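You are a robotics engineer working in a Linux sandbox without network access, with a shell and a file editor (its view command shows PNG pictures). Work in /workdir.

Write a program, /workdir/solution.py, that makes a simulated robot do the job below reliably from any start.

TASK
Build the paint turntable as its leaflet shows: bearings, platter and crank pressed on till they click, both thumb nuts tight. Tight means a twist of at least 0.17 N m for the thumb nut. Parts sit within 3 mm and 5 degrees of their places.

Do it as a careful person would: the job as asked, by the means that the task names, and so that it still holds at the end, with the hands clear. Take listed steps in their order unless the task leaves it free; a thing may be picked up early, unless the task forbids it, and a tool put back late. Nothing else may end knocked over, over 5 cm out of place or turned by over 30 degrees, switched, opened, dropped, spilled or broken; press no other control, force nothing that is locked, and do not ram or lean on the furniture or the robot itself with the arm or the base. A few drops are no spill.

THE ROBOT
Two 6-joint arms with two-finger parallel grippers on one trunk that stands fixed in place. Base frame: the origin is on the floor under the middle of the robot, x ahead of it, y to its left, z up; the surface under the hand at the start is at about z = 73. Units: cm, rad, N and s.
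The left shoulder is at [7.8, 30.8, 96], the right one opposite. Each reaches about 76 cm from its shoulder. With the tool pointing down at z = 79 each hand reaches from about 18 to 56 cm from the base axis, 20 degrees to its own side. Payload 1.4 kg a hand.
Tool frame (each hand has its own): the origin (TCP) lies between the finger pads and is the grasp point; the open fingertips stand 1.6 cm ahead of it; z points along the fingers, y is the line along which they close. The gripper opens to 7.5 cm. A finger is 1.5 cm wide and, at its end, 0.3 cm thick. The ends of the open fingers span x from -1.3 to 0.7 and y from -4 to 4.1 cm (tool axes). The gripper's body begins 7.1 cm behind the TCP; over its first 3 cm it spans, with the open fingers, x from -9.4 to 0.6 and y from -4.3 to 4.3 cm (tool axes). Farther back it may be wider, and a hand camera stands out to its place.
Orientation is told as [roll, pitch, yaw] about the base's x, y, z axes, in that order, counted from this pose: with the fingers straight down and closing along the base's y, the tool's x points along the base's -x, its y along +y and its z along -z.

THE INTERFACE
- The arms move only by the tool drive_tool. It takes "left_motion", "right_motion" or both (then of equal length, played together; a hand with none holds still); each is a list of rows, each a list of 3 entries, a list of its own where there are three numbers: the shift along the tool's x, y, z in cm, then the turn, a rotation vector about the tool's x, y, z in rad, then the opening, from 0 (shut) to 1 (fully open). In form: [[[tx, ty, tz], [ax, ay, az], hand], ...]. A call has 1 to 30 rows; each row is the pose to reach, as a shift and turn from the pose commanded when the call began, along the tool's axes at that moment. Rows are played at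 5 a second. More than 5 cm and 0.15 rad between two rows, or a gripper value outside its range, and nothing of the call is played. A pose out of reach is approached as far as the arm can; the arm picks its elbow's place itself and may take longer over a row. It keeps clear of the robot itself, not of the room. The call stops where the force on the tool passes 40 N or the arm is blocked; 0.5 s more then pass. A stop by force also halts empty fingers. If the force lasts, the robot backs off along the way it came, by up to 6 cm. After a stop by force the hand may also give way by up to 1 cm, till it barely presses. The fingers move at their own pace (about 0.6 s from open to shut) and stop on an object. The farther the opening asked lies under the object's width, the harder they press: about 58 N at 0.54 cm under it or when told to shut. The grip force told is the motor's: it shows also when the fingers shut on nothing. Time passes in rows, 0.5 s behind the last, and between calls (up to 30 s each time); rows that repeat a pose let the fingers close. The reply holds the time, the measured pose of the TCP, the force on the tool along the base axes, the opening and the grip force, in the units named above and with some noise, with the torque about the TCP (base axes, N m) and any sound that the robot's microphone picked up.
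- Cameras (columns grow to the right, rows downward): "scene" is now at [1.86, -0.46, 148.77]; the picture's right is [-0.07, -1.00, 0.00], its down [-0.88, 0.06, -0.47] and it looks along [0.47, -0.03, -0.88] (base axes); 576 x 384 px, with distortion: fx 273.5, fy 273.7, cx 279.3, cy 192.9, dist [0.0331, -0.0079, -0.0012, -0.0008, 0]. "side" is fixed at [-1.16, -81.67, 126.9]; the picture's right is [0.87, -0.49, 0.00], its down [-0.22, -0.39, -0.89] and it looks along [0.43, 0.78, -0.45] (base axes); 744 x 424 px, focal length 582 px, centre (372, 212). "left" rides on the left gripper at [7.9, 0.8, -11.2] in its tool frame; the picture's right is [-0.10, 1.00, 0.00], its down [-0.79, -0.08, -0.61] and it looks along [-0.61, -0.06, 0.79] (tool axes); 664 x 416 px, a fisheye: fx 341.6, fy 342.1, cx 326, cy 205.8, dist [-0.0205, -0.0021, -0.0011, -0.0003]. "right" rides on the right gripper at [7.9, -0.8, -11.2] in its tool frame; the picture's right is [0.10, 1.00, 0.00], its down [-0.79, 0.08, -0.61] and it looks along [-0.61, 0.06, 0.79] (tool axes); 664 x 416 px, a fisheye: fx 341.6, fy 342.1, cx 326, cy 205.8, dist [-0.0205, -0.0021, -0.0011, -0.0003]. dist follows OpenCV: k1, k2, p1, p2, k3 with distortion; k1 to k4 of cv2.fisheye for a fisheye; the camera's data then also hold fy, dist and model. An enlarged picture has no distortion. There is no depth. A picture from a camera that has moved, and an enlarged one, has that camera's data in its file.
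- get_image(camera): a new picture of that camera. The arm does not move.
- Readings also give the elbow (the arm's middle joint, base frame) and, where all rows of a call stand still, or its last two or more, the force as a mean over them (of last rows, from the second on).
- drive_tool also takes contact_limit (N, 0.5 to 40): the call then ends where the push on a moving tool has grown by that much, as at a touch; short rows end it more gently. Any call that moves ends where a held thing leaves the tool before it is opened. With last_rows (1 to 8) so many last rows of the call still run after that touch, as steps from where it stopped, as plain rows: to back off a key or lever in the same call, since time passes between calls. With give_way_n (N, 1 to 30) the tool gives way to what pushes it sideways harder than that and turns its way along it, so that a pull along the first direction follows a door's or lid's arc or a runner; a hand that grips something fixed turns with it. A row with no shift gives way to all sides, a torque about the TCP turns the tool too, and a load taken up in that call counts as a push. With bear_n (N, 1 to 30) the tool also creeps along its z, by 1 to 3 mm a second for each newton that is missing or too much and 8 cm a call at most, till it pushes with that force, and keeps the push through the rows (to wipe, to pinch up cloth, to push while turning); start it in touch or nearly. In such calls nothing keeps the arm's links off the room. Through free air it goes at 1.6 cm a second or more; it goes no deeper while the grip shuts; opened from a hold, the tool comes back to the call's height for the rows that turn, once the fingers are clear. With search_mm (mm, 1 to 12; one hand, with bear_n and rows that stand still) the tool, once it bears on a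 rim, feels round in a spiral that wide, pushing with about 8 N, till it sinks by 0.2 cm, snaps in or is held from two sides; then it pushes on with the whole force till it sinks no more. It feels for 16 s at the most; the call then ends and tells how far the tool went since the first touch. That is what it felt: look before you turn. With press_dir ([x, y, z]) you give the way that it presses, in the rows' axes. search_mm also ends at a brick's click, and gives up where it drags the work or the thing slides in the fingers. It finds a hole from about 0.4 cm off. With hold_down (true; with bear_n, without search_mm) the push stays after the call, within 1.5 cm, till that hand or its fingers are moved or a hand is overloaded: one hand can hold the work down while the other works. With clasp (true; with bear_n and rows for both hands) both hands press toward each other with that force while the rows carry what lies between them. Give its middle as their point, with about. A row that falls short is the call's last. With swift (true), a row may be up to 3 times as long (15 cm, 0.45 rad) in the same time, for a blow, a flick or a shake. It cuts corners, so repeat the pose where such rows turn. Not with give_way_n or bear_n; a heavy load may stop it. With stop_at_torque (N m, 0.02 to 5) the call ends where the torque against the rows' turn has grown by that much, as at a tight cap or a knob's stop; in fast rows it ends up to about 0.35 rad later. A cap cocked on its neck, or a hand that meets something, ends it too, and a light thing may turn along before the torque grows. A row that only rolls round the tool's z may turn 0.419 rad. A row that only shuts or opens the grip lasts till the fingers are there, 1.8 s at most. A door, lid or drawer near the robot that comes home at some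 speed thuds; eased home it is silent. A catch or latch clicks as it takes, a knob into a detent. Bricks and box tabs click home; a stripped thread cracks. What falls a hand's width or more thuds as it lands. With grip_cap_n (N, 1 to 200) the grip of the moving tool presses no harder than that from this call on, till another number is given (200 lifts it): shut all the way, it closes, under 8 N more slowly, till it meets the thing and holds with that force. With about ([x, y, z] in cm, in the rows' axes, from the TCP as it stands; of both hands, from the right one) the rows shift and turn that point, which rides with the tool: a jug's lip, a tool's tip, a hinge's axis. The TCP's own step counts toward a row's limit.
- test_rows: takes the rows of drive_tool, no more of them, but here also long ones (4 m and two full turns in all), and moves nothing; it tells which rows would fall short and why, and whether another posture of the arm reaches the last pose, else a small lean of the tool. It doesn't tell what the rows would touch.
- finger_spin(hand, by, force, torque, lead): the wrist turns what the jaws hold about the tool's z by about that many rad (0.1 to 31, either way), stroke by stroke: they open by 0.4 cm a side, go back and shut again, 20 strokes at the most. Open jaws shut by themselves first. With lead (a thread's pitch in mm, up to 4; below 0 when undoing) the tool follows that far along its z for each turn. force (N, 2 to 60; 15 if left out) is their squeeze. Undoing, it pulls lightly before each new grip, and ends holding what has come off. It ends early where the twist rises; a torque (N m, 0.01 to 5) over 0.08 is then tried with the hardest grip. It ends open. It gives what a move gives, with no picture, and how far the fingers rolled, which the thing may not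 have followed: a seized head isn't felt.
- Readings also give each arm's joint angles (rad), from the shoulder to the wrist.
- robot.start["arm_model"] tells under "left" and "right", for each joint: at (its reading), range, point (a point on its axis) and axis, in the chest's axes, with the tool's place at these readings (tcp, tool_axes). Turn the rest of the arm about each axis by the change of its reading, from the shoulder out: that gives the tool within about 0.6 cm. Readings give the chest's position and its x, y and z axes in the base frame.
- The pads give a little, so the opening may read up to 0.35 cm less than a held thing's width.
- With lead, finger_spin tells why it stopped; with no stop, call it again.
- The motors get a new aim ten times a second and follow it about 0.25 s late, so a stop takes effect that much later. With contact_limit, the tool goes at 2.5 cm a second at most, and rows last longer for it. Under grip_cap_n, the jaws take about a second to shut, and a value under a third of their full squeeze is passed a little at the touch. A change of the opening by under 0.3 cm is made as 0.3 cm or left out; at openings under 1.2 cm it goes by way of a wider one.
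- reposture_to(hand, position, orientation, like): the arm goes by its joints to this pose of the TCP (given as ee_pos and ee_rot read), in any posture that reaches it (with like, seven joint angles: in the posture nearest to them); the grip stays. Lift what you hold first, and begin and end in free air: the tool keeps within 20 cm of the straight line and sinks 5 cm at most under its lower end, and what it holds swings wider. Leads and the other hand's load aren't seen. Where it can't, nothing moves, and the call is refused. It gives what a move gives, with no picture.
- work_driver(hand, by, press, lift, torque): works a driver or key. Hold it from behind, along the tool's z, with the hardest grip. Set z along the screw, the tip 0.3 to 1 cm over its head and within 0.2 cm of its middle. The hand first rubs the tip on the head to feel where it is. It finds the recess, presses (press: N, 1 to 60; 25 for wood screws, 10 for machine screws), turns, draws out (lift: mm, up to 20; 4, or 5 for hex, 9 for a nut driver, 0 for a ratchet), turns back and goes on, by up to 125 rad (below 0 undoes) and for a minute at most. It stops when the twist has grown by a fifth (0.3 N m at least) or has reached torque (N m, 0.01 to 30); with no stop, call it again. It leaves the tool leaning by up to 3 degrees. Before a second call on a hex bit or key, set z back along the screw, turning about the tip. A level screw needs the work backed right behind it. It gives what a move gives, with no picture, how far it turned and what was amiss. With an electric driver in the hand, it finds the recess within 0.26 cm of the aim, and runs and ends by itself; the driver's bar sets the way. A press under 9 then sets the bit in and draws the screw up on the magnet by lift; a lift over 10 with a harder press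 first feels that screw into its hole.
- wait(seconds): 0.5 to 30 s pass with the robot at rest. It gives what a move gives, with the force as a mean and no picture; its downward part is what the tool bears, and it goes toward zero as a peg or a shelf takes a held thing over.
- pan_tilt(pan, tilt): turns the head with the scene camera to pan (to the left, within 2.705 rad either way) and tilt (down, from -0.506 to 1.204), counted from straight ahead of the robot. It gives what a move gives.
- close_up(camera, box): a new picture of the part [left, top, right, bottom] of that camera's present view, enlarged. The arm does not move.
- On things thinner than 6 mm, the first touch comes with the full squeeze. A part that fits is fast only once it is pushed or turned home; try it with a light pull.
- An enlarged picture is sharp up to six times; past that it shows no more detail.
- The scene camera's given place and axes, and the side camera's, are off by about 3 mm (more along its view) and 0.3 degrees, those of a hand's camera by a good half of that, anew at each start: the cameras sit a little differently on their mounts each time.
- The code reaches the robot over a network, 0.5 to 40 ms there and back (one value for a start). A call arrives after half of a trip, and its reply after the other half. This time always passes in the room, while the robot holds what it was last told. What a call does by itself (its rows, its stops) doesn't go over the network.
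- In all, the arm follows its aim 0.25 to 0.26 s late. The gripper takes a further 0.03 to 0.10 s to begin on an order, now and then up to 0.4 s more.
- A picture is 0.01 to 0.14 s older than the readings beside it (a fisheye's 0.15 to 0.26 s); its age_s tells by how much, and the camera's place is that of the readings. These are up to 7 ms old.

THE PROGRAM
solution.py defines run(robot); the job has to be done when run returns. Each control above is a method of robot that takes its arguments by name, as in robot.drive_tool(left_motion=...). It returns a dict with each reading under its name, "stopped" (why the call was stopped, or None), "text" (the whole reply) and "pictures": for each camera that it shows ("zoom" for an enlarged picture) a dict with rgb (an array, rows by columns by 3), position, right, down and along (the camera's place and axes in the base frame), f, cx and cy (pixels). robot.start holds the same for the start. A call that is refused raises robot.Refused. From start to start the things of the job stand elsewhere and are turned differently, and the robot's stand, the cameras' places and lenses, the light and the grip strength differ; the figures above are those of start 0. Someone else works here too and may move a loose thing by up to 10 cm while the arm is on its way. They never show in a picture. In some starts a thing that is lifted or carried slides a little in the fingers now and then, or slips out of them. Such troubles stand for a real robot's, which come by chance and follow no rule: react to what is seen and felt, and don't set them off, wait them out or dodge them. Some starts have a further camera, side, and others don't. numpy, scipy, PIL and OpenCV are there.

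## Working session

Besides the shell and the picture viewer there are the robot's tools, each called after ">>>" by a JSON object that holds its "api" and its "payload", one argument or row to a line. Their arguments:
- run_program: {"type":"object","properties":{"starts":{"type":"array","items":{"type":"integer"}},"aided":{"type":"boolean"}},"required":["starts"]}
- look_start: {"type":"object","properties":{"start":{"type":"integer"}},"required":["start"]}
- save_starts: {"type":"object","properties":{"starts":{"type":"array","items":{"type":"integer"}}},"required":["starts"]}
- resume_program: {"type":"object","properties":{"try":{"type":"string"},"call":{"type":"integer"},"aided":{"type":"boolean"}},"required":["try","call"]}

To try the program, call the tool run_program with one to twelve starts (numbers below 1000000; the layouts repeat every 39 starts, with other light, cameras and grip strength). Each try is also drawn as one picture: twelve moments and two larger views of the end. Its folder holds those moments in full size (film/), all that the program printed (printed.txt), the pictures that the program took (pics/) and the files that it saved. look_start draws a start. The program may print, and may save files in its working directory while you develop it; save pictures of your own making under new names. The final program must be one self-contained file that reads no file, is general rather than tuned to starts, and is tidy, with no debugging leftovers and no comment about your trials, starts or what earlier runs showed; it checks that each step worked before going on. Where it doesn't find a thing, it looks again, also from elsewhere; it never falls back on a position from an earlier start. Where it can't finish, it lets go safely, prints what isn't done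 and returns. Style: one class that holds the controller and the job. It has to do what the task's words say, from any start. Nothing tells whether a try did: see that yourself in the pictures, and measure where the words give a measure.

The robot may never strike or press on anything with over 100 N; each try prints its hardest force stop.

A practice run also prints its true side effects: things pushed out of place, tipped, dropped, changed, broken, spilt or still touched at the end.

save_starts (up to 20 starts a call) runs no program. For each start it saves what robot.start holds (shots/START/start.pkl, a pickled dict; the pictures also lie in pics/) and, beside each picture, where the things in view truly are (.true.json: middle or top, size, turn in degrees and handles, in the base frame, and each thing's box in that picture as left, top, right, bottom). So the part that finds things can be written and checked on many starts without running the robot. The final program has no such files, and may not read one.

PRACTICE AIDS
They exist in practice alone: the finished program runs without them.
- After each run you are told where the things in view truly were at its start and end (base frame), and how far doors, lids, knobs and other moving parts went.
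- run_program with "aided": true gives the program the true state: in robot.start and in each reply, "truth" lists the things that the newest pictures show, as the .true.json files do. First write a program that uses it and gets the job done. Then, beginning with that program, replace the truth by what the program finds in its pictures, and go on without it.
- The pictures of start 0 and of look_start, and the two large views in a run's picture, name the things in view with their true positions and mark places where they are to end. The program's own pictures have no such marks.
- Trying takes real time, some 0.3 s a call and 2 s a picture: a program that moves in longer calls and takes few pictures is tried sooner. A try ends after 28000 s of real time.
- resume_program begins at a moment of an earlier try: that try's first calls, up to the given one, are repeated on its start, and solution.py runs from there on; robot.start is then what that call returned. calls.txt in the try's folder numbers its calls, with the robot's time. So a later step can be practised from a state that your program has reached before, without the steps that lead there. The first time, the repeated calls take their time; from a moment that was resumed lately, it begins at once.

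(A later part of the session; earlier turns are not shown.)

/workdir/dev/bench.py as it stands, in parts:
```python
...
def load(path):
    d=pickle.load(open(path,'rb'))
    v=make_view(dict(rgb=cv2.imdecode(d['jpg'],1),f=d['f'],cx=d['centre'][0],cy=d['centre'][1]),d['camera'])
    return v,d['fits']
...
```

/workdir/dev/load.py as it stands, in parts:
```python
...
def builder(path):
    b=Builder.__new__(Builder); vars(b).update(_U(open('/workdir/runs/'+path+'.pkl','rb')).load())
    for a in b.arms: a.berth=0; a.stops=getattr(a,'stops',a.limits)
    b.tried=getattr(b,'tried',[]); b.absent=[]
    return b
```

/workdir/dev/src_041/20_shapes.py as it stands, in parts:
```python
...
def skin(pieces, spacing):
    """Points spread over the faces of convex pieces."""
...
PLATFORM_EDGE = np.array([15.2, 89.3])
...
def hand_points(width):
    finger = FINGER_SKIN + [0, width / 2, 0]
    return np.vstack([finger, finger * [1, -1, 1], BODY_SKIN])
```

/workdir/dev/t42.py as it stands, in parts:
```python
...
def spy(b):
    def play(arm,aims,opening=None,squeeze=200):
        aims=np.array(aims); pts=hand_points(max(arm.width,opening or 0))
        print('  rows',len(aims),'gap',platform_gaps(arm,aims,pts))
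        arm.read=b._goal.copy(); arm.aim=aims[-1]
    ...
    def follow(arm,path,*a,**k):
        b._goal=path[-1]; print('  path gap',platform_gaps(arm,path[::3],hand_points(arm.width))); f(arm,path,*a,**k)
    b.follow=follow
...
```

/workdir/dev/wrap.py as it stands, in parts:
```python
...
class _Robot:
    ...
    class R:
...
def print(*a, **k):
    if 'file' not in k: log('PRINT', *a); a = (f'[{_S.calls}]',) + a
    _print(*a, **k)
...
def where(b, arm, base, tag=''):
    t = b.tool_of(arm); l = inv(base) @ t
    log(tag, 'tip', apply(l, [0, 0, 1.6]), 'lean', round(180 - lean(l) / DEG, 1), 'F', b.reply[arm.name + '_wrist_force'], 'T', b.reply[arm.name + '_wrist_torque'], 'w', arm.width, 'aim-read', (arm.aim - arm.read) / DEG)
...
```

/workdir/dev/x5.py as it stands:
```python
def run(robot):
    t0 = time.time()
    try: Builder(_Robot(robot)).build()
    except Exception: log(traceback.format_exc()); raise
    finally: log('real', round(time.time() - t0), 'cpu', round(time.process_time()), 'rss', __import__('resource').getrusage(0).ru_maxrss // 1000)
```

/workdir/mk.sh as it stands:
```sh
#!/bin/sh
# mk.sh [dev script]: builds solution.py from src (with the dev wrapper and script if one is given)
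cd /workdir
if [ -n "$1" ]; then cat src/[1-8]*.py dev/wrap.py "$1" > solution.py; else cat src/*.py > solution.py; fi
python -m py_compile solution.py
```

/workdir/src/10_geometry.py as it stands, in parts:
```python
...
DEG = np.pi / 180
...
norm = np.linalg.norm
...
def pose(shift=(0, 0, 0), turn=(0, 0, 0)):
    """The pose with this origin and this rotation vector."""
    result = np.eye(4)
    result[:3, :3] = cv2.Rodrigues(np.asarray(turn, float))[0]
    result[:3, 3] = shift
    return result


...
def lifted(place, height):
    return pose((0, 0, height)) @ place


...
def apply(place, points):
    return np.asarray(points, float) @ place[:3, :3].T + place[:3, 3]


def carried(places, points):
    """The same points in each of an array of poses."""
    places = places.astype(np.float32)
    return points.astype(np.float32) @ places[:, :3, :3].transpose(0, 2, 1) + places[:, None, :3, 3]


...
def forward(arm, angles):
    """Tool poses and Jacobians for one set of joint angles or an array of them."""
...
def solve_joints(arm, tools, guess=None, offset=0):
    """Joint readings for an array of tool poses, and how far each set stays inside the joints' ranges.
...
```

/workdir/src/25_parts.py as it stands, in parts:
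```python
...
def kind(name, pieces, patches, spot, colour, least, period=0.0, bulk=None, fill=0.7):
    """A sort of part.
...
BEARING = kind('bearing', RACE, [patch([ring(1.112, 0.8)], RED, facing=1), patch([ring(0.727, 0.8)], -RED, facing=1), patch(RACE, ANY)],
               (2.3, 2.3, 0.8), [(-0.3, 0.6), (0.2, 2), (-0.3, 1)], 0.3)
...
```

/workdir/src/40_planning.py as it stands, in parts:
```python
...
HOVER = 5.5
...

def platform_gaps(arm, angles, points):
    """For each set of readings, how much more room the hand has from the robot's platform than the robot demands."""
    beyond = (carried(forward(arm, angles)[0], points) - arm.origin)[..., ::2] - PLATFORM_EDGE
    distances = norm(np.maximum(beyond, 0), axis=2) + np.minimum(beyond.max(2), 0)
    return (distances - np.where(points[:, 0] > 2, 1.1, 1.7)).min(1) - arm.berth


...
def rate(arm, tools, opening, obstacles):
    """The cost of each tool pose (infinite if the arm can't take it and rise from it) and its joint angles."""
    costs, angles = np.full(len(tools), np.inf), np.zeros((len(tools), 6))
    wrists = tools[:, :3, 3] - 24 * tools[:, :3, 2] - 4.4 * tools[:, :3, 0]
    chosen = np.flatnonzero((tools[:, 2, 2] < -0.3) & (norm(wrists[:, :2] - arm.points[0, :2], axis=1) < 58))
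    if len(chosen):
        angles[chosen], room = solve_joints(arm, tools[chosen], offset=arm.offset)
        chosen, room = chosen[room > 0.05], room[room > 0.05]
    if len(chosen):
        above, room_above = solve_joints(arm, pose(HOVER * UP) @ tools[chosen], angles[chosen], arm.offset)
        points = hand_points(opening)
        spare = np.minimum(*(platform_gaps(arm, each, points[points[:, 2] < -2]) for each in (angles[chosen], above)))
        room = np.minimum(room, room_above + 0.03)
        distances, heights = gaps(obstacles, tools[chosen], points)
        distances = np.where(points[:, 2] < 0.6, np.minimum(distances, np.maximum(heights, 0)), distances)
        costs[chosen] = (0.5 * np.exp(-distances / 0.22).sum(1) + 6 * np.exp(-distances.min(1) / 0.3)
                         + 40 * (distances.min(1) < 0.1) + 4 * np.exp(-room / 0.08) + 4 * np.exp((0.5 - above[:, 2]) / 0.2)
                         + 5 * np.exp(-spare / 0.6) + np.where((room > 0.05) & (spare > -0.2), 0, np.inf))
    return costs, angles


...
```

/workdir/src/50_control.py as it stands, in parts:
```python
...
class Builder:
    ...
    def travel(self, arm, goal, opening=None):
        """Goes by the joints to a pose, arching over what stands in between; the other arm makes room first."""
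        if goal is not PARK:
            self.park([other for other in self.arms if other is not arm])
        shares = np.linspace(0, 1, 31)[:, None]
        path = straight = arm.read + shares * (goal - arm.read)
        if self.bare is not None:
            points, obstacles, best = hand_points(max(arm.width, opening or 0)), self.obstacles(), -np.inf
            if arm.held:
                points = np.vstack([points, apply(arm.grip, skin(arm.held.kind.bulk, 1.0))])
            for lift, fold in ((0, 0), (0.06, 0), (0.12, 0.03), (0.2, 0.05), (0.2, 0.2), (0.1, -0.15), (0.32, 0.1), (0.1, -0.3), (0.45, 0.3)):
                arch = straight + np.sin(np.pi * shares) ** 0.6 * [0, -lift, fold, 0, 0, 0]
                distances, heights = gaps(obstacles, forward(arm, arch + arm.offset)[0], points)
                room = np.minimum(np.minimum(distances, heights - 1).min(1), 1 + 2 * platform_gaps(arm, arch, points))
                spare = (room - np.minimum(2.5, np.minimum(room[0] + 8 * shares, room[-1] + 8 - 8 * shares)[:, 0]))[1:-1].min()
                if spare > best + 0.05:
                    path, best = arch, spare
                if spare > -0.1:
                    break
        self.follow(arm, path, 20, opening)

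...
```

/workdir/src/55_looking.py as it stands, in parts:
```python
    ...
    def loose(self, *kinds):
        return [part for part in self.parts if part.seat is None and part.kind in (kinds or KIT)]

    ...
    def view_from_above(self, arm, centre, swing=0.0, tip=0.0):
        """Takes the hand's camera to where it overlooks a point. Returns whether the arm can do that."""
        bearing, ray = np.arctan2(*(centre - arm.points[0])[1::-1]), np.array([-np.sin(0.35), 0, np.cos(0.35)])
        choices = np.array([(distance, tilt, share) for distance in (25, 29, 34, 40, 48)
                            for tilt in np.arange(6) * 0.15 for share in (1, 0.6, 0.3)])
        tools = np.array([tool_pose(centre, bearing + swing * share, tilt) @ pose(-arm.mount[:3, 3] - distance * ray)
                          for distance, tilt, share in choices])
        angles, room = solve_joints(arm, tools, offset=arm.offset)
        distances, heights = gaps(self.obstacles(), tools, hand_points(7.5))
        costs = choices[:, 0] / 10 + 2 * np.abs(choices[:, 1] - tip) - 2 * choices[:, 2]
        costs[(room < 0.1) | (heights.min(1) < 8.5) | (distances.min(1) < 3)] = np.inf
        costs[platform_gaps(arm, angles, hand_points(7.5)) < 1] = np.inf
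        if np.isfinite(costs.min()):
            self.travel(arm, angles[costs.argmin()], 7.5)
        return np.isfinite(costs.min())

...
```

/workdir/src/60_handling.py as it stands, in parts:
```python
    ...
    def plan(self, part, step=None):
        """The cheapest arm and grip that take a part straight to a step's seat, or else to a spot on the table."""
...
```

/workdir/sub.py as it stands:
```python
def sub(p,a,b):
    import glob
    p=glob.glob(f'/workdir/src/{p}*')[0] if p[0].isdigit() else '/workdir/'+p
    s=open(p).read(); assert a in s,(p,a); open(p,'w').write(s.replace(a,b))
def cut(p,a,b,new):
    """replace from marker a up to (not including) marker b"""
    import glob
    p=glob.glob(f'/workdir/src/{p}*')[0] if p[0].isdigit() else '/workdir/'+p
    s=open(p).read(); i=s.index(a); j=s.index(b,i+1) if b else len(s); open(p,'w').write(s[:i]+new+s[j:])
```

```bash
cd /workdir && cat src/10_geometry* src/20_shapes* src/25_parts*; python dev/t42.py 2>&1 | tail -40
```

```text
"""Builds the paint turntable: bearings, gears, sleeves, cover, thumb nuts, platter and crank.

Units are cm, rad, N and s. A pose is a 4 x 4 matrix; a shape is a list of convex pieces, each an array of corners.
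"""
from types import SimpleNamespace

import cv2
import numpy as np
from scipy.optimize import least_squares
from scipy.spatial import ConvexHull
from scipy.spatial.transform import Rotation

DEG = np.pi / 180
TABLE = 73.0
UP = np.array([0.0, 0.0, 1.0])
FULL_GRIP = 200
PAD = np.array([0.1, 0, 1.15])  # the middle of the grip, in the tool's frame
JOINTS = [0, 1, 3, 4, 5, 6]
PARK = np.array([-1.35, 0.05, 1.8, 1.15, np.pi / 2, 0])
STIFFNESS = np.array([8000, 8000, 8000, 1000, 1000, 1000.0])
inv = np.linalg.inv
norm = np.linalg.norm


# ---------------------------------------------------------------- poses

def pose(shift=(0, 0, 0), turn=(0, 0, 0)):
    """The pose with this origin and this rotation vector."""
    result = np.eye(4)
    result[:3, :3] = cv2.Rodrigues(np.asarray(turn, float))[0]
    result[:3, 3] = shift
    return result


def spin(angle):
    return pose(turn=(0, 0, angle))


def lifted(place, height):
    return pose((0, 0, height)) @ place


def twist(place):
    """Origin and rotation vector of a pose, as six numbers."""
    return np.r_[place[:3, 3], Rotation.from_matrix(place[:3, :3]).as_rotvec()]


def apply(place, points):
    return np.asarray(points, float) @ place[:3, :3].T + place[:3, 3]


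def carried(places, points):
    """The same points in each of an array of poses."""
    places = places.astype(np.float32)
    return points.astype(np.float32) @ places[:, :3, :3].transpose(0, 2, 1) + places[:, None, :3, 3]


def heading(place):
    return np.arctan2(place[1, 0], place[0, 0])


def lean(place):
    """The angle between a pose's z axis and the vertical."""
    return np.arccos(np.clip(place[2, 2], -1, 1))


def wrap(angle, period=2 * np.pi):
    return (angle + period / 2) % period - period / 2


def level(place):
    """A pose set upright where it is."""
    return pose(place[:3, 3]) @ spin(heading(place))


def swung(place):
    """A pose with the same origin and z axis, but not turned about that axis."""
    axis = np.cross(UP, place[:3, 2]) + [1e-12, 0, 0]
    return pose(place[:3, 3], axis / norm(axis) * lean(place))


def between(first, last, count):
    """Poses along the straight line and the shortest turn from one pose to another."""
    shift, turn = last[:3, 3] - first[:3, 3], twist(inv(first) @ last)[3:]
    return np.array([pose(share * shift) @ first @ pose(turn=share * turn) for share in np.linspace(0, 1, count)])


def tool_pose(point, yaw, tilt):
    """Fingers down, then tipped forward by tilt about their closing line, then turned by yaw."""
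    return pose(point) @ spin(yaw) @ pose(turn=(0, np.pi - tilt, 0))


# ---------------------------------------------------------------- the arms' kinematics

def forward(arm, angles):
    """Tool poses and Jacobians for one set of joint angles or an array of them."""
    angles = np.asarray(angles, float)
    link = np.broadcast_to(pose(arm.origin), angles.shape[:-1] + (4, 4))
    axes, points = [], []
    for joint in range(6):
        axes.append(link[..., :3, :3] @ arm.axes[joint])
        points.append(link[..., :3, :3] @ arm.points[joint] + link[..., :3, 3])
        angle = (angles[..., joint] - arm.zero[joint])[..., None, None]
        screw = arm.screws[joint]
        link = link @ (np.eye(4) + np.sin(angle) * screw + (1 - np.cos(angle)) * (screw @ screw))
    tool = link @ arm.tool
    axes, points = np.stack(axes, -1), np.stack(points, -1)
    return tool, np.concatenate([np.cross(axes, tool[..., :3, 3:] - points, axis=-2), axes], -2)


def solve_joints(arm, tools, guess=None, offset=0):
    """Joint readings for an array of tool poses, and how far each set stays inside the joints' ranges.

    offset is what the true angles exceed the readings by.
    """
    tools = np.asarray(tools).reshape(-1, 4, 4)
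    if guess is None:
        wrist = tools[:, :3, 3] - 24 * tools[:, :3, 2] - arm.points[0]
        bearing = np.arctan2(wrist[:, 1], wrist[:, 0])
        yaw = np.arctan2(-tools[:, 0, 1], tools[:, 1, 1])
        angles = np.tile([0, 0.7, 1.7, 0.6, np.pi / 2, 0], (len(tools), 1))
        angles[:, 0] = bearing * arm.axes[0, 2]
        angles[:, 5] = wrap(yaw - bearing) * -arm.axes[0, 2]
    else:
        angles = np.broadcast_to(guess, (len(tools), 6)).copy()
    for _ in range(25):
        now, jacobian = forward(arm, angles + offset)
        turn = Rotation.from_matrix(tools[:, :3, :3] @ now[:, :3, :3].transpose(0, 2, 1)).as_rotvec()
        error = np.c_[tools[:, :3, 3] - now[:, :3, 3], turn]
        if np.abs(error).max() < 1e-5:
            break
        step = np.linalg.solve(jacobian, error[..., None])[..., 0]
        angles += step / np.maximum(1, np.abs(step).max(1, keepdims=True) / 0.35)
        angles[:, 2] = np.maximum(angles[:, 2], 0.3)
    room = np.minimum(angles - arm.limits[:, 0], arm.limits[:, 1] - angles).min(1)
    return angles, np.where(np.abs(error).max(1) < 1e-3, room, -1)


def nearest_joints(arm, tool, guess):
    """The readings within the joints' ranges that come nearest to a pose; its tilt gives way before the pads' place."""
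    def misses(angles):
        return twist(inv(tool @ pose(PAD)) @ forward(arm, angles + arm.offset)[0] @ pose(PAD)) * [1, 1, 1, 2, 2, 2]

    low, high = arm.limits.T
    return least_squares(misses, np.clip(guess, low + 1e-4, high - 1e-4), bounds=(low, high)).x


def make_arm(name, start):
    """The kinematic model and the controller's state of one arm."""
    model, chest = start['arm_model'][name], np.array(start['chest position'])
    axes = np.array(model['axis'])[JOINTS]
    axes /= norm(axes, axis=1, keepdims=True)
    points = np.array(model['point'])[JOINTS] + chest
    screws = np.zeros((6, 4, 4))
    screws[:, :3, :3] = np.cross(np.eye(3), axes[:, None])
    screws[:, :3, 3] = np.cross(points, axes)
    tool = pose(np.array(model['tcp']) + chest, Rotation.from_matrix(np.array(model['tool_axes']).T).as_rotvec())
    limits = np.array(model['range'])[JOINTS] + [0.01, -0.01]
    stops = limits.copy()
    limits[2, 0], stops[2, 0] = 0.42, 0.33  # the elbow is never stretched quite straight
    zero = np.array(model['at'])[JOINTS]
    return SimpleNamespace(name=name, axes=axes, points=points, screws=screws, tool=tool, limits=limits, stops=stops, zero=zero,
                           read=zero.copy(), aim=zero.copy(), origin=np.zeros(3), offset=np.zeros(6), sag=np.zeros(6),
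                           friction=np.array([0.42, 1.35, 0.9, 0.7, 0.7, 0.6]) * DEG,
                           breakaway=np.array([0.8, 2.0, 1.4, 1.15, 1.15, 0.9]) * DEG,
                           opening=7.5, width=7.5, squeeze=FULL_GRIP, mount=None, held=None, grip=None, span=None,
                           clarity=1.0, berth=0.0)


def joint_offsets(arm, seen, prior):
    """The offsets that make (readings, pose in the tool's frame) of a level thing agree, and that thing's pose."""
    def placed(values):
        return pose(values[6:9]) @ prior @ spin(values[9])

    def misses(values):
        views = [twist(inv(placed(values)) @ forward(arm, read + values[:6])[0] @ local) for read, local in seen]
        return np.r_[(np.array(views) / [0.2, 0.2, 0.2, 0.012, 0.007, 0.007]).ravel(),
                     values / ([2.5 * DEG] * 6 + [0.4, 0.4, 0.25, 0.008])]

    values = least_squares(misses, np.r_[arm.offset, 0, 0, 0, 0], loss='soft_l1', f_scale=2).x
    return values[:6], placed(values)
# ---------------------------------------------------------------- shapes

def ring(radius, z, x=0.0, corners=40):
    angles = np.arange(corners) * 2 * np.pi / corners
    return np.c_[x + radius * np.cos(angles), radius * np.sin(angles), np.full(corners, float(z))]


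def turned(*profile, x=0.0, corners=40):
    """A convex solid of revolution from (radius, height) pairs."""
    return np.vstack([ring(radius, z, x, corners) for radius, z in profile])


def block(xs, ys, zs):
    return np.array([[x, y, z] for x in xs for y in ys for z in zs], float)


def skin(pieces, spacing):
    """Points spread over the faces of convex pieces."""
    points = []
    for piece in pieces:
        for triangle in piece[ConvexHull(piece).simplices]:
            count = int(norm(triangle - np.roll(triangle, 1, 0), axis=1).max() / spacing) + 1
            shares = np.array([[i, j, count - i - j] for i in range(count + 1) for j in range(count + 1 - i)])
            points.append(shares @ triangle / count)
    points = np.vstack(pieces + points)
    return points[np.unique(np.round(points / spacing), axis=0, return_index=True)[1]]


def patch(pieces, tone, behind=(), within=(), facing=0):
    """An area of one colour: its pieces, the tone that is higher inside than outside, pieces that may hide it,
    openings through which alone it is seen, and 1 or -1 if it is seen only from above or only from below."""
    return SimpleNamespace(pieces=pieces, tone=tone, behind=list(behind), within=list(within), facing=facing)


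BLUE, GREEN, YELLOW = np.array([-1, 0, 1.0]), np.array([-0.5, 1, -0.5]), np.array([0.5, 0.5, -1])
RED, DARK, PALE, ANY = np.array([1, -1.0, 0]), np.full(3, -0.25), np.array([-0.9, 0.1, 1.1]), np.zeros(3)

FINGER = [np.array([[x, y, z] for x, ys, z in corners for y in ys]) for corners in (
    [(0.62, (0, 0.28), 1.6), (-0.52, (0, 0.28), 1.6), (0.63, (0, 0.77), -1.13), (-2.96, (0.07, 0.55), -1.13)],
    [(0.63, (0, 0.77), -1.13), (-2.96, (0.07, 0.55), -1.13), (0.64, (0.19, 2.42), -5.1), (-5, (0.14, 2.2), -5.1)])]
FINGER_WEB = [np.array([[x, y, z] for x, ys, z in corners for y in ys]) for corners in (
    [(-0.58, (0, 0.28), 1.6), (-2.7, (0.1, 0.5), -0.3), (-5, (0.2, 1.0), -2.3), (-5, (0.2, 2.2), -5.1)],
    [(-5, (0.2, 1.0), -2.3), (-9.9, (0.2, 2.0), -4.1), (-9.9, (0.2, 2.4), -7), (0.6, (0.2, 2.4), -7),
     (0.6, (0.2, 2.4), -5.1)])]
PALM = [block((-10, 0.7), (-4.3, 4.3), (-8.6, -5.9)), turned((3.1, -8.6), (4.2, -28), x=-4.4, corners=12)]
CAMERA = [block((7.3, 10.3), (-2.2, 2.2), (-13.8, -10.8)), block((-1, 8), (-1.3, 1.3), (-12.9, -12))]
PLATFORM_EDGE = np.array([15.2, 89.3])
FINGER_SKIN = np.vstack([skin(FINGER[:1], 0.5), skin(FINGER[1:] + FINGER_WEB, 1.2)])
BODY_SKIN = skin(PALM + CAMERA, 2.0)


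def fingers(width):
    return [(piece + [0, width / 2, 0]) * [1, side, 1] for piece in FINGER for side in (1, -1)]


def hand_points(width):
    finger = FINGER_SKIN + [0, width / 2, 0]
    return np.vstack([finger, finger * [1, -1, 1], BODY_SKIN])


# ---------------------------------------------------------------- the kit; each part's origin is the middle of its foot

def gear_pieces(teeth, hexagon):
    pitch = teeth / 10
    tooth = np.array([[pitch + x, side * y, z] for side in (1, -1) for x, y, zs in (
        (-0.28, 0.12, (1.135, 2.02)), (-0.02, 0.133, (1.135, 2.02)), (0.18, 0.043, (1.135, 2.02)),
        (0.095, 0.015, (0.985, 2.17)), (-0.28, 0.025, (0.985, 2.17))) for z in zs])
    pieces = [turned((0.39, 0), (0.49, 0.1), (0.49, 1)), turned((pitch - 0.24, 0.985), (pitch - 0.24, 2.17))]
    if hexagon:
        pieces += [turned((0.59, 2.17), (0.59, 3.35)), turned((0.58, 3.35), (0.58, 4.41), (0.36, 4.68), corners=6)]
    else:
        pieces += [turned((0.59, 2.17), (0.59, 3.15), (0.42, 3.37))]
    return pieces + [apply(spin(2 * np.pi * k / teeth), tooth) for k in range(teeth)]


def kind(name, pieces, patches, spot, colour, least, period=0.0, bulk=None, fill=0.7):
    """A sort of part.

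    spot is the length, width and height of the area that shows it up, colour its ranges of yellow, red and dark
    against the table, least the lowest score of a fit that counts as a find, period the turn after which it
    looks the same (0 if it is round), and fill the least share of its outline that has its colour.
    """
    corners = np.vstack(pieces)
    return SimpleNamespace(name=name, pieces=pieces, patches=patches, spot=spot, colour=np.array(colour), least=least,
                           period=period, bulk=bulk or pieces, fill=fill, corners=corners, height=corners[:, 2].max(),
                           middle=(corners.min(0) + corners.max(0)) / 2)


def gear_kind(name, teeth, hexagon, tone, colour):
    pieces = gear_pieces(teeth, hexagon)
    bulk = [turned((teeth / 10 + 0.2, 1), (teeth / 10 + 0.2, 2.17)), turned((0.6, 0), (0.6, 4.68 if hexagon else 3.37))]
    return kind(name, pieces, [patch(pieces, tone)], (teeth / 5, teeth / 5, 1.6), colour, 0.36, 2 * np.pi / teeth, bulk)


POCKETS, STUDS = (-4.265, 0.39, 3.83), (-9.48, 9.48)
GREY, BRASS = [(-0.5, -0.15), (-0.2, 0), (-0.6, 0.15)], [(0.2, 3), (-0.1, 0.32), (-0.5, 1.2)]
PLATE = [block((-11.25, 11.25), (-3, 3), (-1.6, 0))]
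POSTS = [turned((0.285, 0), (0.285, 3.82), (0.185, 3.92), x=x, corners=16) for x in STUDS]
BASE = kind('base', PLATE + POSTS,
            [patch([PLATE[0][1::2]], PALE, POSTS), patch([ring(1.42, 0, x) for x in POCKETS], ANY, POSTS), patch(POSTS, ANY)],
            (22.5, 6, 1.6), GREY, 0.25, 2 * np.pi)
RACE = [turned((1.23, 0), (1.3, 0.07), (1.3, 0.73), (1.23, 0.8))]
BEARING = kind('bearing', RACE, [patch([ring(1.112, 0.8)], RED, facing=1), patch([ring(0.727, 0.8)], -RED, facing=1), patch(RACE, ANY)],
               (2.3, 2.3, 0.8), [(-0.3, 0.6), (0.2, 2), (-0.3, 1)], 0.3)
GEARS = [gear_kind('blue gear', 26, True, BLUE, [(-3, -0.6), (-2, -0.2), (-0.2, 2)]),
         gear_kind('yellow gear', 20, False, YELLOW, [(0.35, 3), (-0.15, 0.2), (-0.5, 1.2)]),
         gear_kind('green gear', 14, True, GREEN, [(-0.45, 1.2), (-3, -0.4), (0, 2)])]
TUBE = [turned((0.76, 0), (0.8, 0.04), (0.8, 1.96), (0.76, 2))]
SLEEVE = kind('sleeve', TUBE, [patch(TUBE, DARK), patch([ring(0.45, 2)], DARK, facing=1)], (1.8, 1.8, 1.2),
              [(-0.7, 0.9), (-0.3, 0.16), (0.45, 3)], 0.5)
PANE = [block((-10.65, 10.65), (-1.59, 1.59), (0, 0.8))]
BORES = [[ring(0.645, z, x) for x in POCKETS] + [ring(0.34, z, x) for x in STUDS] for z in (0.19, 0.66)]
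COVER = kind('cover', PANE, [patch(PANE, BLUE), patch(BORES[0], -BLUE, within=BORES[1]), patch(BORES[1], -BLUE, within=BORES[0])],
             (21.3, 3.4, 1.8), [(-0.6, -0.13), (-0.4, -0.1), (-0.4, 0.4)], 0.28, 2 * np.pi)
KNOB = [turned((1.12, 0.34), (1.2, 0.42), (1.2, 1.32), (1.12, 1.4)), turned((0.74, 0), (0.74, 0.34))]
NUT = kind('thumb nut', KNOB,
           [patch(KNOB, YELLOW), patch([ring(0.41, 1.4)], ANY, facing=1), patch([ring(1.16, 1.37)], ANY, facing=1),
            patch([ring(0.41, 0)], ANY, facing=-1), patch([ring(0.72, 0)], ANY, facing=-1)],
           (2.5, 2.5, 0.9), BRASS, 0.44, fill=0.35)
DISC = [turned((2.73, 1.2), (2.8, 1.27), (2.8, 2.04), (2.74, 2.1)), turned((1.21, 0), (1.24, 0.03), (1.24, 1.2))]
PLATTER = kind('platter', DISC, [patch(DISC, ANY), patch([ring(2.74, 2.1)], PALE - DARK, facing=1),
                                 patch([ring(2.445, 2.1)], DARK, facing=1), patch([ring(2.35, 2.1)], -DARK, facing=1)],
               (5.6, 5.6, 1.8), GREY, 0.24)
LEVER = [turned((0.94, 0), (1, 0.06), (1, 1.54), (0.94, 1.6)),
         np.vstack([block((0.5, 3.46), (-0.58, 0.58), (0, 0.8)), block((0.5, 3.46), (-0.64, 0.64), (0.06, 0.74))])]
HANDLE = [turned((0.63, 0.8), (0.63, 2.82), (0.45, 3), x=2.8)]
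CRANK = kind('crank', LEVER + HANDLE, [patch(LEVER, RED, HANDLE), patch(HANDLE, DARK, LEVER)],
             (4, 4, 1), [(-0.2, 1.3), (0.5, 3), (0, 2)], 0.52, 2 * np.pi)
# The crank can be gripped along these of its axes, at these middles and with these widths.
CRANK_SPANS = [(0, (1.23, 0, 0.8), 4.46), (1, (0, 0, 0.8), 2), (2, (0, 0, 0.8), 1.6), (2, (2.8, 0, 1.5), 3), (0, (2.8, 0, 2.3), 1.26)]
CLICKING, KEYED = (BEARING, PLATTER, CRANK), (PLATTER, CRANK)
KIT = [BASE, COVER, *GEARS, PLATTER, CRANK, BEARING, BEARING, BEARING, SLEEVE, SLEEVE, NUT, NUT]

# How each part is gripped: the lowest height for the fingertips, the width between the pads, the places along the
# part's x, the headings of the hand (all for a round grip), and the lean from which the part still settles on its foot.
for kinds, floor, width, places, headings, settles in (
        ([BEARING], 0.22, 2.6, [0], None, 45), (GEARS, 2.5, 1.18, [0], None, 45), ([SLEEVE], 0.7, 1.6, [0], None, 22),
        ([COVER], 0.05, 3.2, [0, -2, 2, -4, 4], [0, np.pi], 30), ([NUT], 0.45, 2.4, [0], None, 28),
        ([PLATTER], 1.1, 5.6, [0], None, 25), ([CRANK], 0.35, 4.46, [1.23], [np.pi / 2, -np.pi / 2], 27)):
    for each in kinds:
        each.hold = SimpleNamespace(floor=floor, width=width, places=places, headings=headings, settles=settles * DEG)

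# The leaflet: each part with its place along the base, and the heights of its foot when seated and at first touch.
LEAFLET = ([(BEARING, x, -0.5, -0.07) for x in POCKETS] + [(gear, x, -0.5, 0.22) for gear, x in zip(GEARS, POCKETS)]
           + [(SLEEVE, x, 0, 3.8) for x in STUDS] + [(COVER, 0, 2, 3.95)] + [(NUT, x, 2.8, 3.9) for x in STUDS]
           + [(PLATTER, POCKETS[0], 2.95, 4.1), (CRANK, POCKETS[2], 2.95, 4.1)])
HEXAGON_END = [turned((0.55, 3.3), (0.55, 4.41), (0.33, 4.68), corners=16)]
SHAFT_ENDS = [patch(HEXAGON_END, BLUE), patch([ring(0.59, 3.2)], YELLOW), patch(HEXAGON_END, GREEN)]
COVER_REST = [block((-8, 8), (-2.8, 2.8), (-1.2, 0.3))]
right 7.04925520706924
  path gap [9.2  7.77 6.51 5.41 4.45 3.63 2.93 2.33 1.86 1.53 0.65]
  rows 12 gap [8.65 7.22 5.97 4.9  3.97 3.18 2.51 1.97 1.57 0.97 0.37 0.37]
left 8.189261559219881
  path gap [-0.04  2.79  3.69  4.8   6.07  7.45  8.79  7.02  3.4   2.47  4.3 ]
  rows 25 gap [0.68 2.06 3.04 3.42 3.85 4.31 4.81 5.34 5.88 6.45 7.04 7.64 8.22 8.78 9.1  7.82 6.29 4.64 3.11 2.12 2.32 3.12 3.87 4.27 4.27]
  path gap [ 4.48  3.1   8.3  12.42 14.5  16.84 17.53 16.59 13.98  8.59 -0.91]
  rows 30 gap [ 4.05  3.44  2.89  4.22  7.05 10.33 11.95 12.4  13.2  14.21 15.31 16.42 17.14 17.58 17.88 17.95 17.78 17.45 16.94 16.25 15.39 14.35 13.14 11.78  9.18  6.43  3.55  0.48
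 -1.1  -1.1 ]
right 8.096028656591766
  path gap [-0.91  8.6  14.   16.65 17.66 16.99 14.62 12.41  8.56  2.96  4.29]
  rows 29 gap [-0.54  2.61  5.6   8.44 10.88 12.32 13.6  14.69 15.6  16.33 16.87 17.18 17.25 17.13 16.84 16.38 15.39 14.38 13.44 12.68 12.25 10.45  7.2   4.41  3.11  3.65  4.26  4.47
  4.47]
  path gap [ 4.3   2.47  3.44  7.09  8.8   7.46  6.09  4.84  3.74  2.86 -0.02]
  rows 26 gap [ 4.26  3.48  2.7   2.2   2.82  4.13  5.67  7.23  8.47  8.84  8.21  7.68  7.07  6.47  5.9   5.35  4.82  4.33  3.86  3.44  3.06  2.73  1.74  0.42 -0.24 -0.24]
33
  path gap [-0.02  2.86  3.74  4.84  6.09  7.46  8.8   7.09  3.44  2.47  4.3 ]
  rows 26 gap [0.4  1.75 3.   3.36 3.75 4.19 4.65 5.14 5.65 6.18 6.73 7.3  7.89 8.42 8.98 8.81 7.55 5.98 4.38 2.94 2.09 2.39 3.16 3.88 4.27 4.27]
  path gap [8.37 7.61 6.85 6.12 5.4  4.71 4.03 3.38 2.76 2.16 1.6 ]
  rows 7 gap [7.61 6.   4.48 3.05 1.75 1.16 1.16]
```

```bash
cd /workdir && cat > dev/t46.py <<'E'
exec(open('/workdir/dev/load.py').read())
b=builder('041_start45/ck0135'); R,L=b.arms; st=b.steps[2]
p=b.loose(BEARING)[0]; pl=b.plan(p,st); b.tried=[pl]
R.read=np.array([42.86,1.35,146.56,26.37,84.71,-42.59])*DEG; R.aim=R.read.copy(); R.width=4.4
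p.place=pose((21.92,-17.05,73.13)); pl=b.plan(p,st); print(pl.arm.name,pl.cost,pl.opening)
arm=pl.arm
for h in (0,HOVER):
    q,room=solve_joints(arm,lifted(pl.tool,h),None,arm.offset)
    for w in (4.4,7.5):
        pts=hand_points(w)
        g=platform_gaps(arm,q,pts); g2=platform_gaps(arm,q,pts[pts[:,2]<-2])
        P=(carried(forward(arm,q)[0],pts)-arm.origin)[0]
        beyond=P[:,::2]-PLATFORM_EDGE
        d=norm(np.maximum(beyond,0),axis=1)+np.minimum(beyond.max(1),0)-np.where(pts[:,0]>2,1.1,1.7)
        print(h,w,np.round(q/DEG),room,g,g2,pts[d.argmin()],P[d.argmin()])
print(np.round(pl.tool,2))
E
python dev/t46.py; grep -h "robot's body" runs/04*/log.txt | head -20
```

```text
left 8.189261559219881 4.4
0 4.4 [[ 68.  47.  96.   8.  77. -18.]] [1.23] [0.66] [0.66] [ 0.64 -4.62 -5.1 ] [ 17.56 -12.74  79.3 ]
0 7.5 [[ 68.  47.  96.   8.  77. -18.]] [1.23] [-0.89] [-0.89] [ 0.64 -6.17 -5.1 ] [ 16.01 -12.74  79.36]
5.5 4.4 [[ 68.  40.  94.  17.  77. -18.]] [1.22] [0.64] [0.64] [ 0.64 -4.62 -5.1 ] [ 17.54 -12.71  84.82]
5.5 7.5 [[ 68.  40.  94.  17.  77. -18.]] [1.22] [-0.91] [-0.91] [ 0.64 -6.17 -5.1 ] [ 15.99 -12.71  84.87]
[[  0.     1.    -0.    21.92]
 [  0.85  -0.    -0.53 -16.53]
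 [ -0.53   0.    -0.85  75.04]
 [  0.     0.     0.     1.  ]]
[ 907 1355.6]        > drive_tool None right hand out of reach, approached as far as the arm can: row 14 (row 14: the arm would meet the robot's body; short by 0.3 cm and 0.105 rad)
[  21   35.2]     > drive_tool None left hand out of reach, approached as far as the arm can: row 8 (row 8: the arm would meet the robot's body; short by 0.5 cm and 0.07 rad)
[  51   83.8]     > drive_tool None left hand out of reach, approached as far as the arm can: row 9 (row 9: the arm would meet the robot's body; short by 0.7 cm and 0.087 rad)
[  82  132.5]     > drive_tool None left hand out of reach, approached as far as the arm can: row 8 (row 8: the arm would meet the robot's body; short by 0.5 cm and 0.07 rad)
[ 112  180.0]     > drive_tool None left hand out of reach, approached as far as the arm can: row 9 (row 9: the arm would meet the robot's body; short by 0.6 cm and 0.07 rad)
[ 142  227.2]     > drive_tool None left hand out of reach, approached as far as the arm can: row 8 (row 8: the arm would meet the robot's body; short by 0.5 cm and 0.07 rad)
[ 172  274.4]     > drive_tool None left hand out of reach, approached as far as the arm can: row 9 (row 9: the arm would meet the robot's body; short by 0.7 cm and 0.087 rad)
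[ 203  322.1]     > drive_tool None left hand out of reach, approached as far as the arm can: row 8 (row 8: the arm would meet the robot's body; short by 0.5 cm and 0.07 rad)
[ 233  369.8]     > drive_tool None left hand out of reach, approached as far as the arm can: row 9 (row 9: the arm would meet the robot's body; short by 0.7 cm and 0.087 rad)
[ 264  417.8]     > drive_tool None left hand out of reach, approached as far as the arm can: row 8 (row 8: the arm would meet the robot's body; short by 0.5 cm and 0.07 rad)
[ 295  465.1]     > drive_tool None left hand out of reach, approached as far as the arm can: row 9 (row 9: the arm would meet the robot's body; short by 0.7 cm and 0.087 rad)
[ 139  170.6]       > drive_tool None right hand out of reach, approached as far as the arm can: row 2 (row 2: the arm would meet the robot's body; short by 0.3 cm and 0.087 rad)
[ 152  194.5]       > drive_tool None left hand out of reach, approached as far as the arm can: row 29 (row 29: the arm would meet the robot's body; short by 0.6 cm and 0.017 rad)
```

```bash
cd /workdir && grep -n -B8 -A3 "robot's body" runs/041_start45/log.txt | cut -c1-260 | head -60; cat dev/wrap.py | head -80
```

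```text
129-[ 135  164.4]  glide(right, [ 36.02 -19.13  80.89], 10.00)  tcp [ 36.05 -19.12  80.85] w 1.55 F [-1.1, 0.1, -3.4] err(mm) [ 0.27  0.09 -0.35] deg [0.1  0.18 0.  ]
130-[ 135  164.4] CHECKPOINT 135
131-[ 135  164.4] carry_out(bearing)
132-[ 135  164.4]  fetch(bearing)
133-[ 135  164.4]   pick(right bearing c4.5 w2.6 o4.4 tilt8 at [ 22.22 -17.36  73.  ] lean 0)
134-[ 136  168.3]    travel(right, [ 0.75  0.03  2.55  0.46  1.48 -0.75], 4.40)  tcp [ 22.12 -17.6   80.38] w 4.37 F [4.1, 2.2, -0.8] q [ 42.86   1.35 146.56  26.37  84.71 -42.59] miss [-0.26 -0.16  0.22  0.15 -0.08  0.13]
135-[ 138  169.3]    fit pic138 score 0.67 n 509 d(mm) [-3.04  3.15  1.26] (deg) [0.4  0.16 0.06] at [ 21.92 -17.05  73.13] lean 0.6
136-[ 138  169.3]   pick(right bearing c4.4 w2.6 o4.4 tilt7 at [ 21.92 -17.05  73.13] lean 1)
137:[ 139  170.6]       > drive_tool None right hand out of reach, approached as far as the arm can: row 2 (row 2: the arm would meet the robot's body; short by 0.3 cm and 0.087 rad)
138-[ 139  170.6]     !! travel Setback the right arm stopped: out of reach
139-[ 139  170.6] PRINT Setback: the right arm stopped: out of reach.
140-[ 139  170.6] free_hands()
--
145-[ 144  181.2]  travel(right, [-1.35  0.05  1.8   1.15  1.57  0.  ])  tcp [ 11.82 -56.89  96.86] w 5.37 F [0.4, 4.8, -2.9] q [-77.23   3.37 102.95  65.79  90.29  -0.  ] miss [ 0.12  0.5  -0.18 -0.1   0.29 -0.  ]
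146-[ 145  182.2]    > pan_tilt None 
147-[ 151  182.2]  collect(ns, arr)
148-[ 151  182.2]  =collect  missing 
149-[ 151  182.2] =survey  missing  base [ 35.8  -18.67  74.6 ] -97.3
150-[ 151  182.2] carry_out(bearing)
151-[ 151  182.2]  fetch(bearing)
152-[ 151  182.2]   pick(left bearing c7.3 w2.6 o4.4 tilt32 at [ 22.17 -17.39  73.  ] lean 0)
153:[ 152  194.5]       > drive_tool None left hand out of reach, approached as far as the arm can: row 29 (row 29: the arm would meet the robot's body; short by 0.6 cm and 0.017 rad)
154-[ 152  194.5]     !! travel Setback the left arm stopped: out of reach
155-[ 152  194.5] PRINT Setback: the left arm stopped: out of reach.
156-[ 152  194.5] free_hands()


# ======================= dev wrapper =======================
import pickle, os, sys, time, traceback, functools
np.set_printoptions(precision=2, suppress=True, linewidth=200)
_LOG = open('log.txt', 'w'); _S = SimpleNamespace(calls=0, clock=0, depth=0, b=None, pic=0, view=None, truth=None)
def log(*a): print(f'[{_S.calls:4d} {_S.clock:6.1f}] ' + ' ' * _S.depth + ' '.join(str(x) for x in a), file=_LOG, flush=True)
class _Robot:
    def __init__(s, r): s.r = r; s.start = r.start; s.Refused = r.Refused
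    def __getattr__(s, n):
        f = getattr(s.r, n)
        def g(**k):
            _S.calls += 1; rep = f(**k); _S.clock = rep.get('clock', _S.clock)
            if n != 'close_up': _S.widths = (getattr(_S, 'widths', []) + [(rep.get('right_grip_width'), rep.get('left_grip_width'))])[-4:]
            if rep.get('truth'): _S.truth = rep['truth']
            if n != 'close_up':
                extra = [l for l in rep['text'].split('\n') if l.strip() and not l.startswith(('left_', 'right_', 'clock', 'chest', 'head', 'stops so far', 'right joints allow', 'left joints allow'))]
                if rep.get('stopped') or extra or n not in ('drive_tool', 'wait'): log('  >', n, rep.get('stopped'), ' / '.join(extra)[:400])
            return rep
        return g
def _gam(im): return (255 * (np.clip(im, 0, 255) / 255) ** .8).astype(np.uint8)
_fit = fit
def fit(view, guesses, patches, reach, spread, blockers=()):
    m = _fit(view, guesses, patches, reach, spread, blockers)
    if hasattr(view, 'n'):
        d = twist(inv(guesses[0]) @ m.place)
        log(f'fit pic{view.n} score {m.score:.2f} n {m.count} d(mm) {d[:3]*10} (deg) {d[3:]/DEG} at {m.place[:3,3]} lean {lean(m.place)/DEG:.1f}')
        mask = np.zeros(view.image.shape[:2], np.uint8)
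        for pl, pc in blockers: paint(view, pl, pc, mask)
        for p in pixels(view, outline(view, m.place, patches, mask)[0]):
            cv2.circle(view.drawn, tuple(np.round(p * 16).astype(int)), 10, (255, 0, 255), -1, cv2.LINE_AA, 4)
        cv2.imwrite(f'v{view.n:03d}.jpg', view.drawn[..., ::-1])
        view.fits.append(dict(guesses=guesses, reach=reach, spread=spread, blockers=blockers, patches=patches, place=m.place, score=m.score))
        pickle.dump(dict(jpg=view.jpg, camera=view.camera, f=view.f, centre=view.centre, fits=view.fits), open(f'v{view.n:03d}.pkl', 'wb'))
    return m
_look = Builder.look
def _look2(self, arm, point, radius):
    raw = {}; cu = self.robot.close_up
    class R:
        def close_up(s, **k): r = cu(**k); raw['p'] = r['pictures']['zoom']; return r
        def wait(s, **k): return keep.wait(**k)
    keep = self.robot; self.robot = R()
    try: v = _look(self, arm, point, radius)
    finally: self.robot = keep
    v.n = _S.calls; v.drawn = _gam(v.image); v.fits = []; v.jpg = cv2.imencode('.jpg', raw['p']['rgb'], [1, 97])[1]
    cv2.imwrite(f'v{v.n:03d}.jpg', v.drawn[..., ::-1])
    return v
Builder.look = _look2
def _short(x):
    if isinstance(x, SimpleNamespace) and hasattr(x, 'width') and hasattr(x, 'cost'): return '%s %s c%.1f w%.1f o%.1f tilt%.0f at %s lean %.0f' % (x.arm.name, x.part.kind.name, x.cost, x.width, x.opening, np.arccos(-x.tool[2, 2]) / DEG, x.part.place[:3, 3], lean(x.part.place) / DEG)
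    if isinstance(x, SimpleNamespace) and hasattr(x, 'holds'): return '%s c%.1f n%d tilt%.0f' % (x.arm.name, x.cost, len(x.holds), np.arccos(-x.holds[0][2, 2]) / DEG)
    if isinstance(x, SimpleNamespace): return getattr(x, 'name', None) or getattr(getattr(x, 'kind', None), 'name', None) or 'ns'
    if callable(x): return 'f'
    if isinstance(x, np.ndarray): return str(x[:3, 3]) if x.shape == (4, 4) else str(x) if x.size < 8 else 'arr'
    if isinstance(x, (list, tuple)): return '[' + ','.join(_short(y) for y in x[:3]) + ']'
    return f'{x:.2f}' if isinstance(x, float) else str(x)[:30]
def _trace(name):
    f = getattr(Builder, name)
    def g(self, *a, **k):
        head = name + '(' + ', '.join(_short(x) for x in a if name not in ('observe', 'sink', 'push', 'push_home') or not isinstance(x, np.ndarray)) + ')'; leaf = name in LEAF; c0 = _S.calls
        if not leaf: log(head)
        _S.depth += 1
        try: r = f(self, *a, **k)
        except Exception as e:
            log('!!', name, type(e).__name__, e, 'w0', getattr(_S, 'widths', '')) if not getattr(e, 'told', 0) else None; e.told = 1; raise
        finally: _S.depth -= 1
        tail = ''
        if a and hasattr(a[0], 'read'):
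            arm = a[0]; t = self.tool_of(arm)
            tail = (f"tcp {t[:3,3]} " if name in ('glide', 'travel', 'wiggle', 'anchor', 'lower') else '') + f"w {arm.width} F {self.reply[arm.name+'_wrist_force']}"
            if name == 'close_in': tail += f' d(mm) {(apply(t,PAD)-a[1])*10}'
            if name == 'twist_on': tail += f' tip {apply(t, [0, 0, 1.6]) - a[1]}'
            if name == 'glide': e = twist(inv(a[1]) @ t); tail += f' err(mm) {(t-a[1])[:3,3]*10} deg {e[3:]/DEG}'
            if name == 'nudge': tail += f' pulses {_S.calls-c0} d(mm) {(apply(t,a[1])-a[2])*10} brk {arm.breakaway[3:]/DEG}'
            if name == 'travel': tail += f' q {arm.read/DEG} miss {(arm.read-a[1])/DEG}'
            if name == 'calibrate': tail = f'offset {arm.offset/DEG} mount {arm.mount[:3,3]} origin {arm.origin} base {self.base.place[:3,3]} {heading(self.base.place)/DEG:.1f} fr {arm.friction/DEG} sag {arm.sag/DEG}'
            if arm.held and self.base and name in ('lower', 'line_up', 'observe', 'sink', 'push'):
                base = r[0] if name in ('line_up', 'observe') else getattr(_S, 'base', self.base.place); _S.base = base
                l = inv(base) @ t @ arm.grip; tail += f' part {l[:3,3]} lean {lean(l)/DEG:.1f} hd {heading(l)/DEG:.1f}'
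        if name == 'inspect': tail = f'seat {a[1].part.seat[2,3]:.2f} base {r[:3,3]} {heading(r)/DEG:.1f} w {a[0].width}'; r0, r = r, None
```

```bash
cd /workdir && cat > _e.py <<'E'
from sub import *
sub('40','''def platform_gaps(arm, angles, points):
    """For each set of readings, how much more room the hand has from the robot's platform than the robot demands."""
''','''def platform_gaps(arm, angles, load=np.zeros((0, 3))):
    """For each set of readings, how much more room the open hand has from the robot's platform than the robot demands."""
    points = np.vstack([hand_points(7.5), load])
    points = points[(points[:, 2] < -2) | (len(load) > 0)]
''')
sub('40','''        spare = np.minimum(*(platform_gaps(arm, each, points[points[:, 2] < -2]) for each in (angles[chosen], above)))
''','''        spare = np.minimum(platform_gaps(arm, angles[chosen]), platform_gaps(arm, above))
''')
sub('40','''    points = np.vstack([hand_points(7.5), load])
    points = points[(points[:, 2] < -2) | (len(load) > 0)]
''','''    points = np.vstack([hand_points(7.5), load])
''')
sub('50','''            points, obstacles, best = hand_points(max(arm.width, opening or 0)), self.obstacles(), -np.inf
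            if arm.held:
                points = np.vstack([points, apply(arm.grip, skin(arm.held.kind.bulk, 1.0))])
''','''            load = apply(arm.grip, skin(arm.held.kind.bulk, 1.0)) if arm.held else np.zeros((0, 3))
            points, obstacles, best = np.vstack([hand_points(max(arm.width, opening or 0)), load]), self.obstacles(), -np.inf
''')
sub('50','platform_gaps(arm, arch, points)','platform_gaps(arm, arch, load)')
sub('55','platform_gaps(arm, angles, hand_points(7.5))','platform_gaps(arm, angles)')
E
python _e.py && ./mk.sh dev/x5.py && sed -i 's/platform_gaps(arm,aims,pts)/platform_gaps(arm,aims)/; s/platform_gaps(arm,path\[::3\],hand_points(arm.width))/platform_gaps(arm,path[::3])/' dev/t42.py && python dev/t42.py | cut -c1-200; cat dev/t20.py; python - <<'E'
exec(open('/workdir/dev/load.py').read())
print(len(hand_points(7.5)), (hand_points(7.5)[:,2]<-2).sum())
E
```

```text
left 22.508545400457763
  path gap [ 9.2  10.92 11.94 12.32 12.21 11.87  9.18  5.57  2.22  2.8   4.3 ]
  rows 16 gap [10.37 11.48 12.26 12.72 12.89 12.83 12.63 12.14 10.08  7.55  4.78  2.91  3.45  4.61  5.19  5.19]
  path gap [ 4.48  3.56  8.93 13.48 16.3  19.8  23.69 23.16 19.24 10.6   0.8 ]
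  rows 35 gap [ 4.12  3.83  3.51  3.33  4.29  6.13  8.39 10.84 12.88 12.98 13.43 14.22 15.33 16.34 17.35 18.49 19.72 20.99 22.26 23.49 24.64 24.58 24.06 23.36 22.44 21.32 19.16 16.52
 13.76 10.89  7.94  4.92  1.87  0.36  0.36]
right 19.52257128474839
  path gap [ 0.8  10.59 19.25 23.24 23.81 19.92 16.36 13.41  9.14  3.4   4.29]
  rows 35 gap [ 1.33  4.38  7.37 10.3  13.18 15.95 18.55 20.51 21.65 22.59 23.32 23.86 23.97 22.89 21.74 20.57 19.4  18.29 17.27 16.38 15.4  14.45 13.79 13.46 12.77 10.34  8.    5.89
  4.28  3.59  3.85  4.15  4.43  4.47  4.47]
  path gap [-1.58  0.21  0.94  1.37  1.58  2.09  2.76  3.43  3.94  2.81  0.1 ]
  rows 25 gap [-0.92  0.02  0.64  1.22  1.49  1.62  1.91  1.78  1.8   1.87  2.1   2.05  2.37  2.7   3.02  3.32  3.58  3.69  3.05  2.42  1.75  1.01 -0.11 -0.81 -0.81]
left 36.93672081166819
  path gap [ 4.29  3.39  9.14 13.38 16.32 19.88 23.77 23.2  19.19 10.51  0.72]
  rows 35 gap [ 3.96  3.65  3.33  3.12  4.07  5.96  8.27 10.76 12.68 12.81 13.29 14.1  15.23 16.27 17.3  18.46 19.7  20.98 22.26 23.5  24.65 24.67 24.15 23.44 22.52 21.39 19.2  16.54
 13.76 10.87  7.9   4.86  1.8   0.28  0.28]
33
  path gap [8.37 7.61 6.85 6.12 5.4  4.71 4.03 3.38 2.76 2.16 1.6 ]
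  rows 7 gap [7.61 6.   4.48 3.05 1.75 1.16 1.16]
# offline planning of the whole job on a layout
exec(open('/workdir/dev/load.py').read())
class R:
    def __init__(s, st): s.start = st
for s in map(int, sys.argv[1:]):
    st = pickle.load(open(f'/workdir/shots/{s}/start.pkl', 'rb')); st.setdefault('text', '')
    b = Builder(R(st)); f = f'/workdir/dev/sv{s}.pkl'; t0 = time.time()
    if not os.path.exists(f):
        v = mosaic([dec(p) for p in rec_of(s)['tiles']]); b.scene_view = lambda *a: v; b.survey()
        pickle.dump(([(KIT.index(p.kind), p.place) for p in [b.base] + b.parts], b.clutter, b.bare), open(f, 'wb'))
    P, b.clutter, b.bare = pickle.load(open(f, 'rb')); P = [SimpleNamespace(kind=KIT[k], place=p, seat=None) for k, p in P]; b.base, b.parts = P[0], P[1:]
    for a in b.arms: a.read = PARK.copy()
    o = f'{s}:'
    for step in b.steps:
        o += ' ' + step.kind.name[:2]
        if not b.loose(step.kind): o += '-'; continue
        for k in range(3):
            plan = min((b.plan(p, step) for p in b.loose(step.kind)), key=lambda p: p.cost)
            if np.isfinite(plan.cost): o += f'{plan.arm.name[0].upper()}{plan.cost:.0f}' 
            if plan.cost < 30: break
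            pl = min((b.plan(p) for p in b.loose(step.kind)), key=lambda p: p.cost)
            if np.isinf(pl.cost): o += '[UNREACH]'; break
            a = pl.arm; a.held, a.span, a.grip = pl.part, pl.width, squared(step.kind, inv(pl.tool) @ pl.part.place, apply(inv(pl.part.place) @ pl.tool, PAD)); a.read = solve_joints(a, pl.tool)[0][0]
            try: t = b.plan_put_down(a, step)
            except Setback: o += '[NOROOM]'; a.held = None; break
            p = t @ a.grip; a.held = None; a.read = PARK.copy()
            o += f'[{a.name[0]}{pl.cost:.0f} w{pl.width:.1f} l{lean(p)/DEG:.0f}]'; pl.part.place = p if lean(p) > step.kind.hold.settles + .09 else pose((*p[:2, 3], TABLE)) @ spin(heading(inv(swung(p)) @ p))
        if step.kind is COVER: b.fixtures.append((plan.part.place, COVER_REST))
        plan.part.seat = step.seat; step.part = plan.part; b.set_base(b.base.place)
        if step.kind is NUT:
            try: q = b.plan_strokes(step); o += f'/{q.arm.name[0]}{q.cost:.0f}n{len(q.holds)}t{np.arccos(-q.holds[0][2,2])/DEG:.0f}'
            except Setback: o += '/NOSTROKE'
    print(o, f'{time.time()-t0:.0f}s', flush=True)
666 496
```

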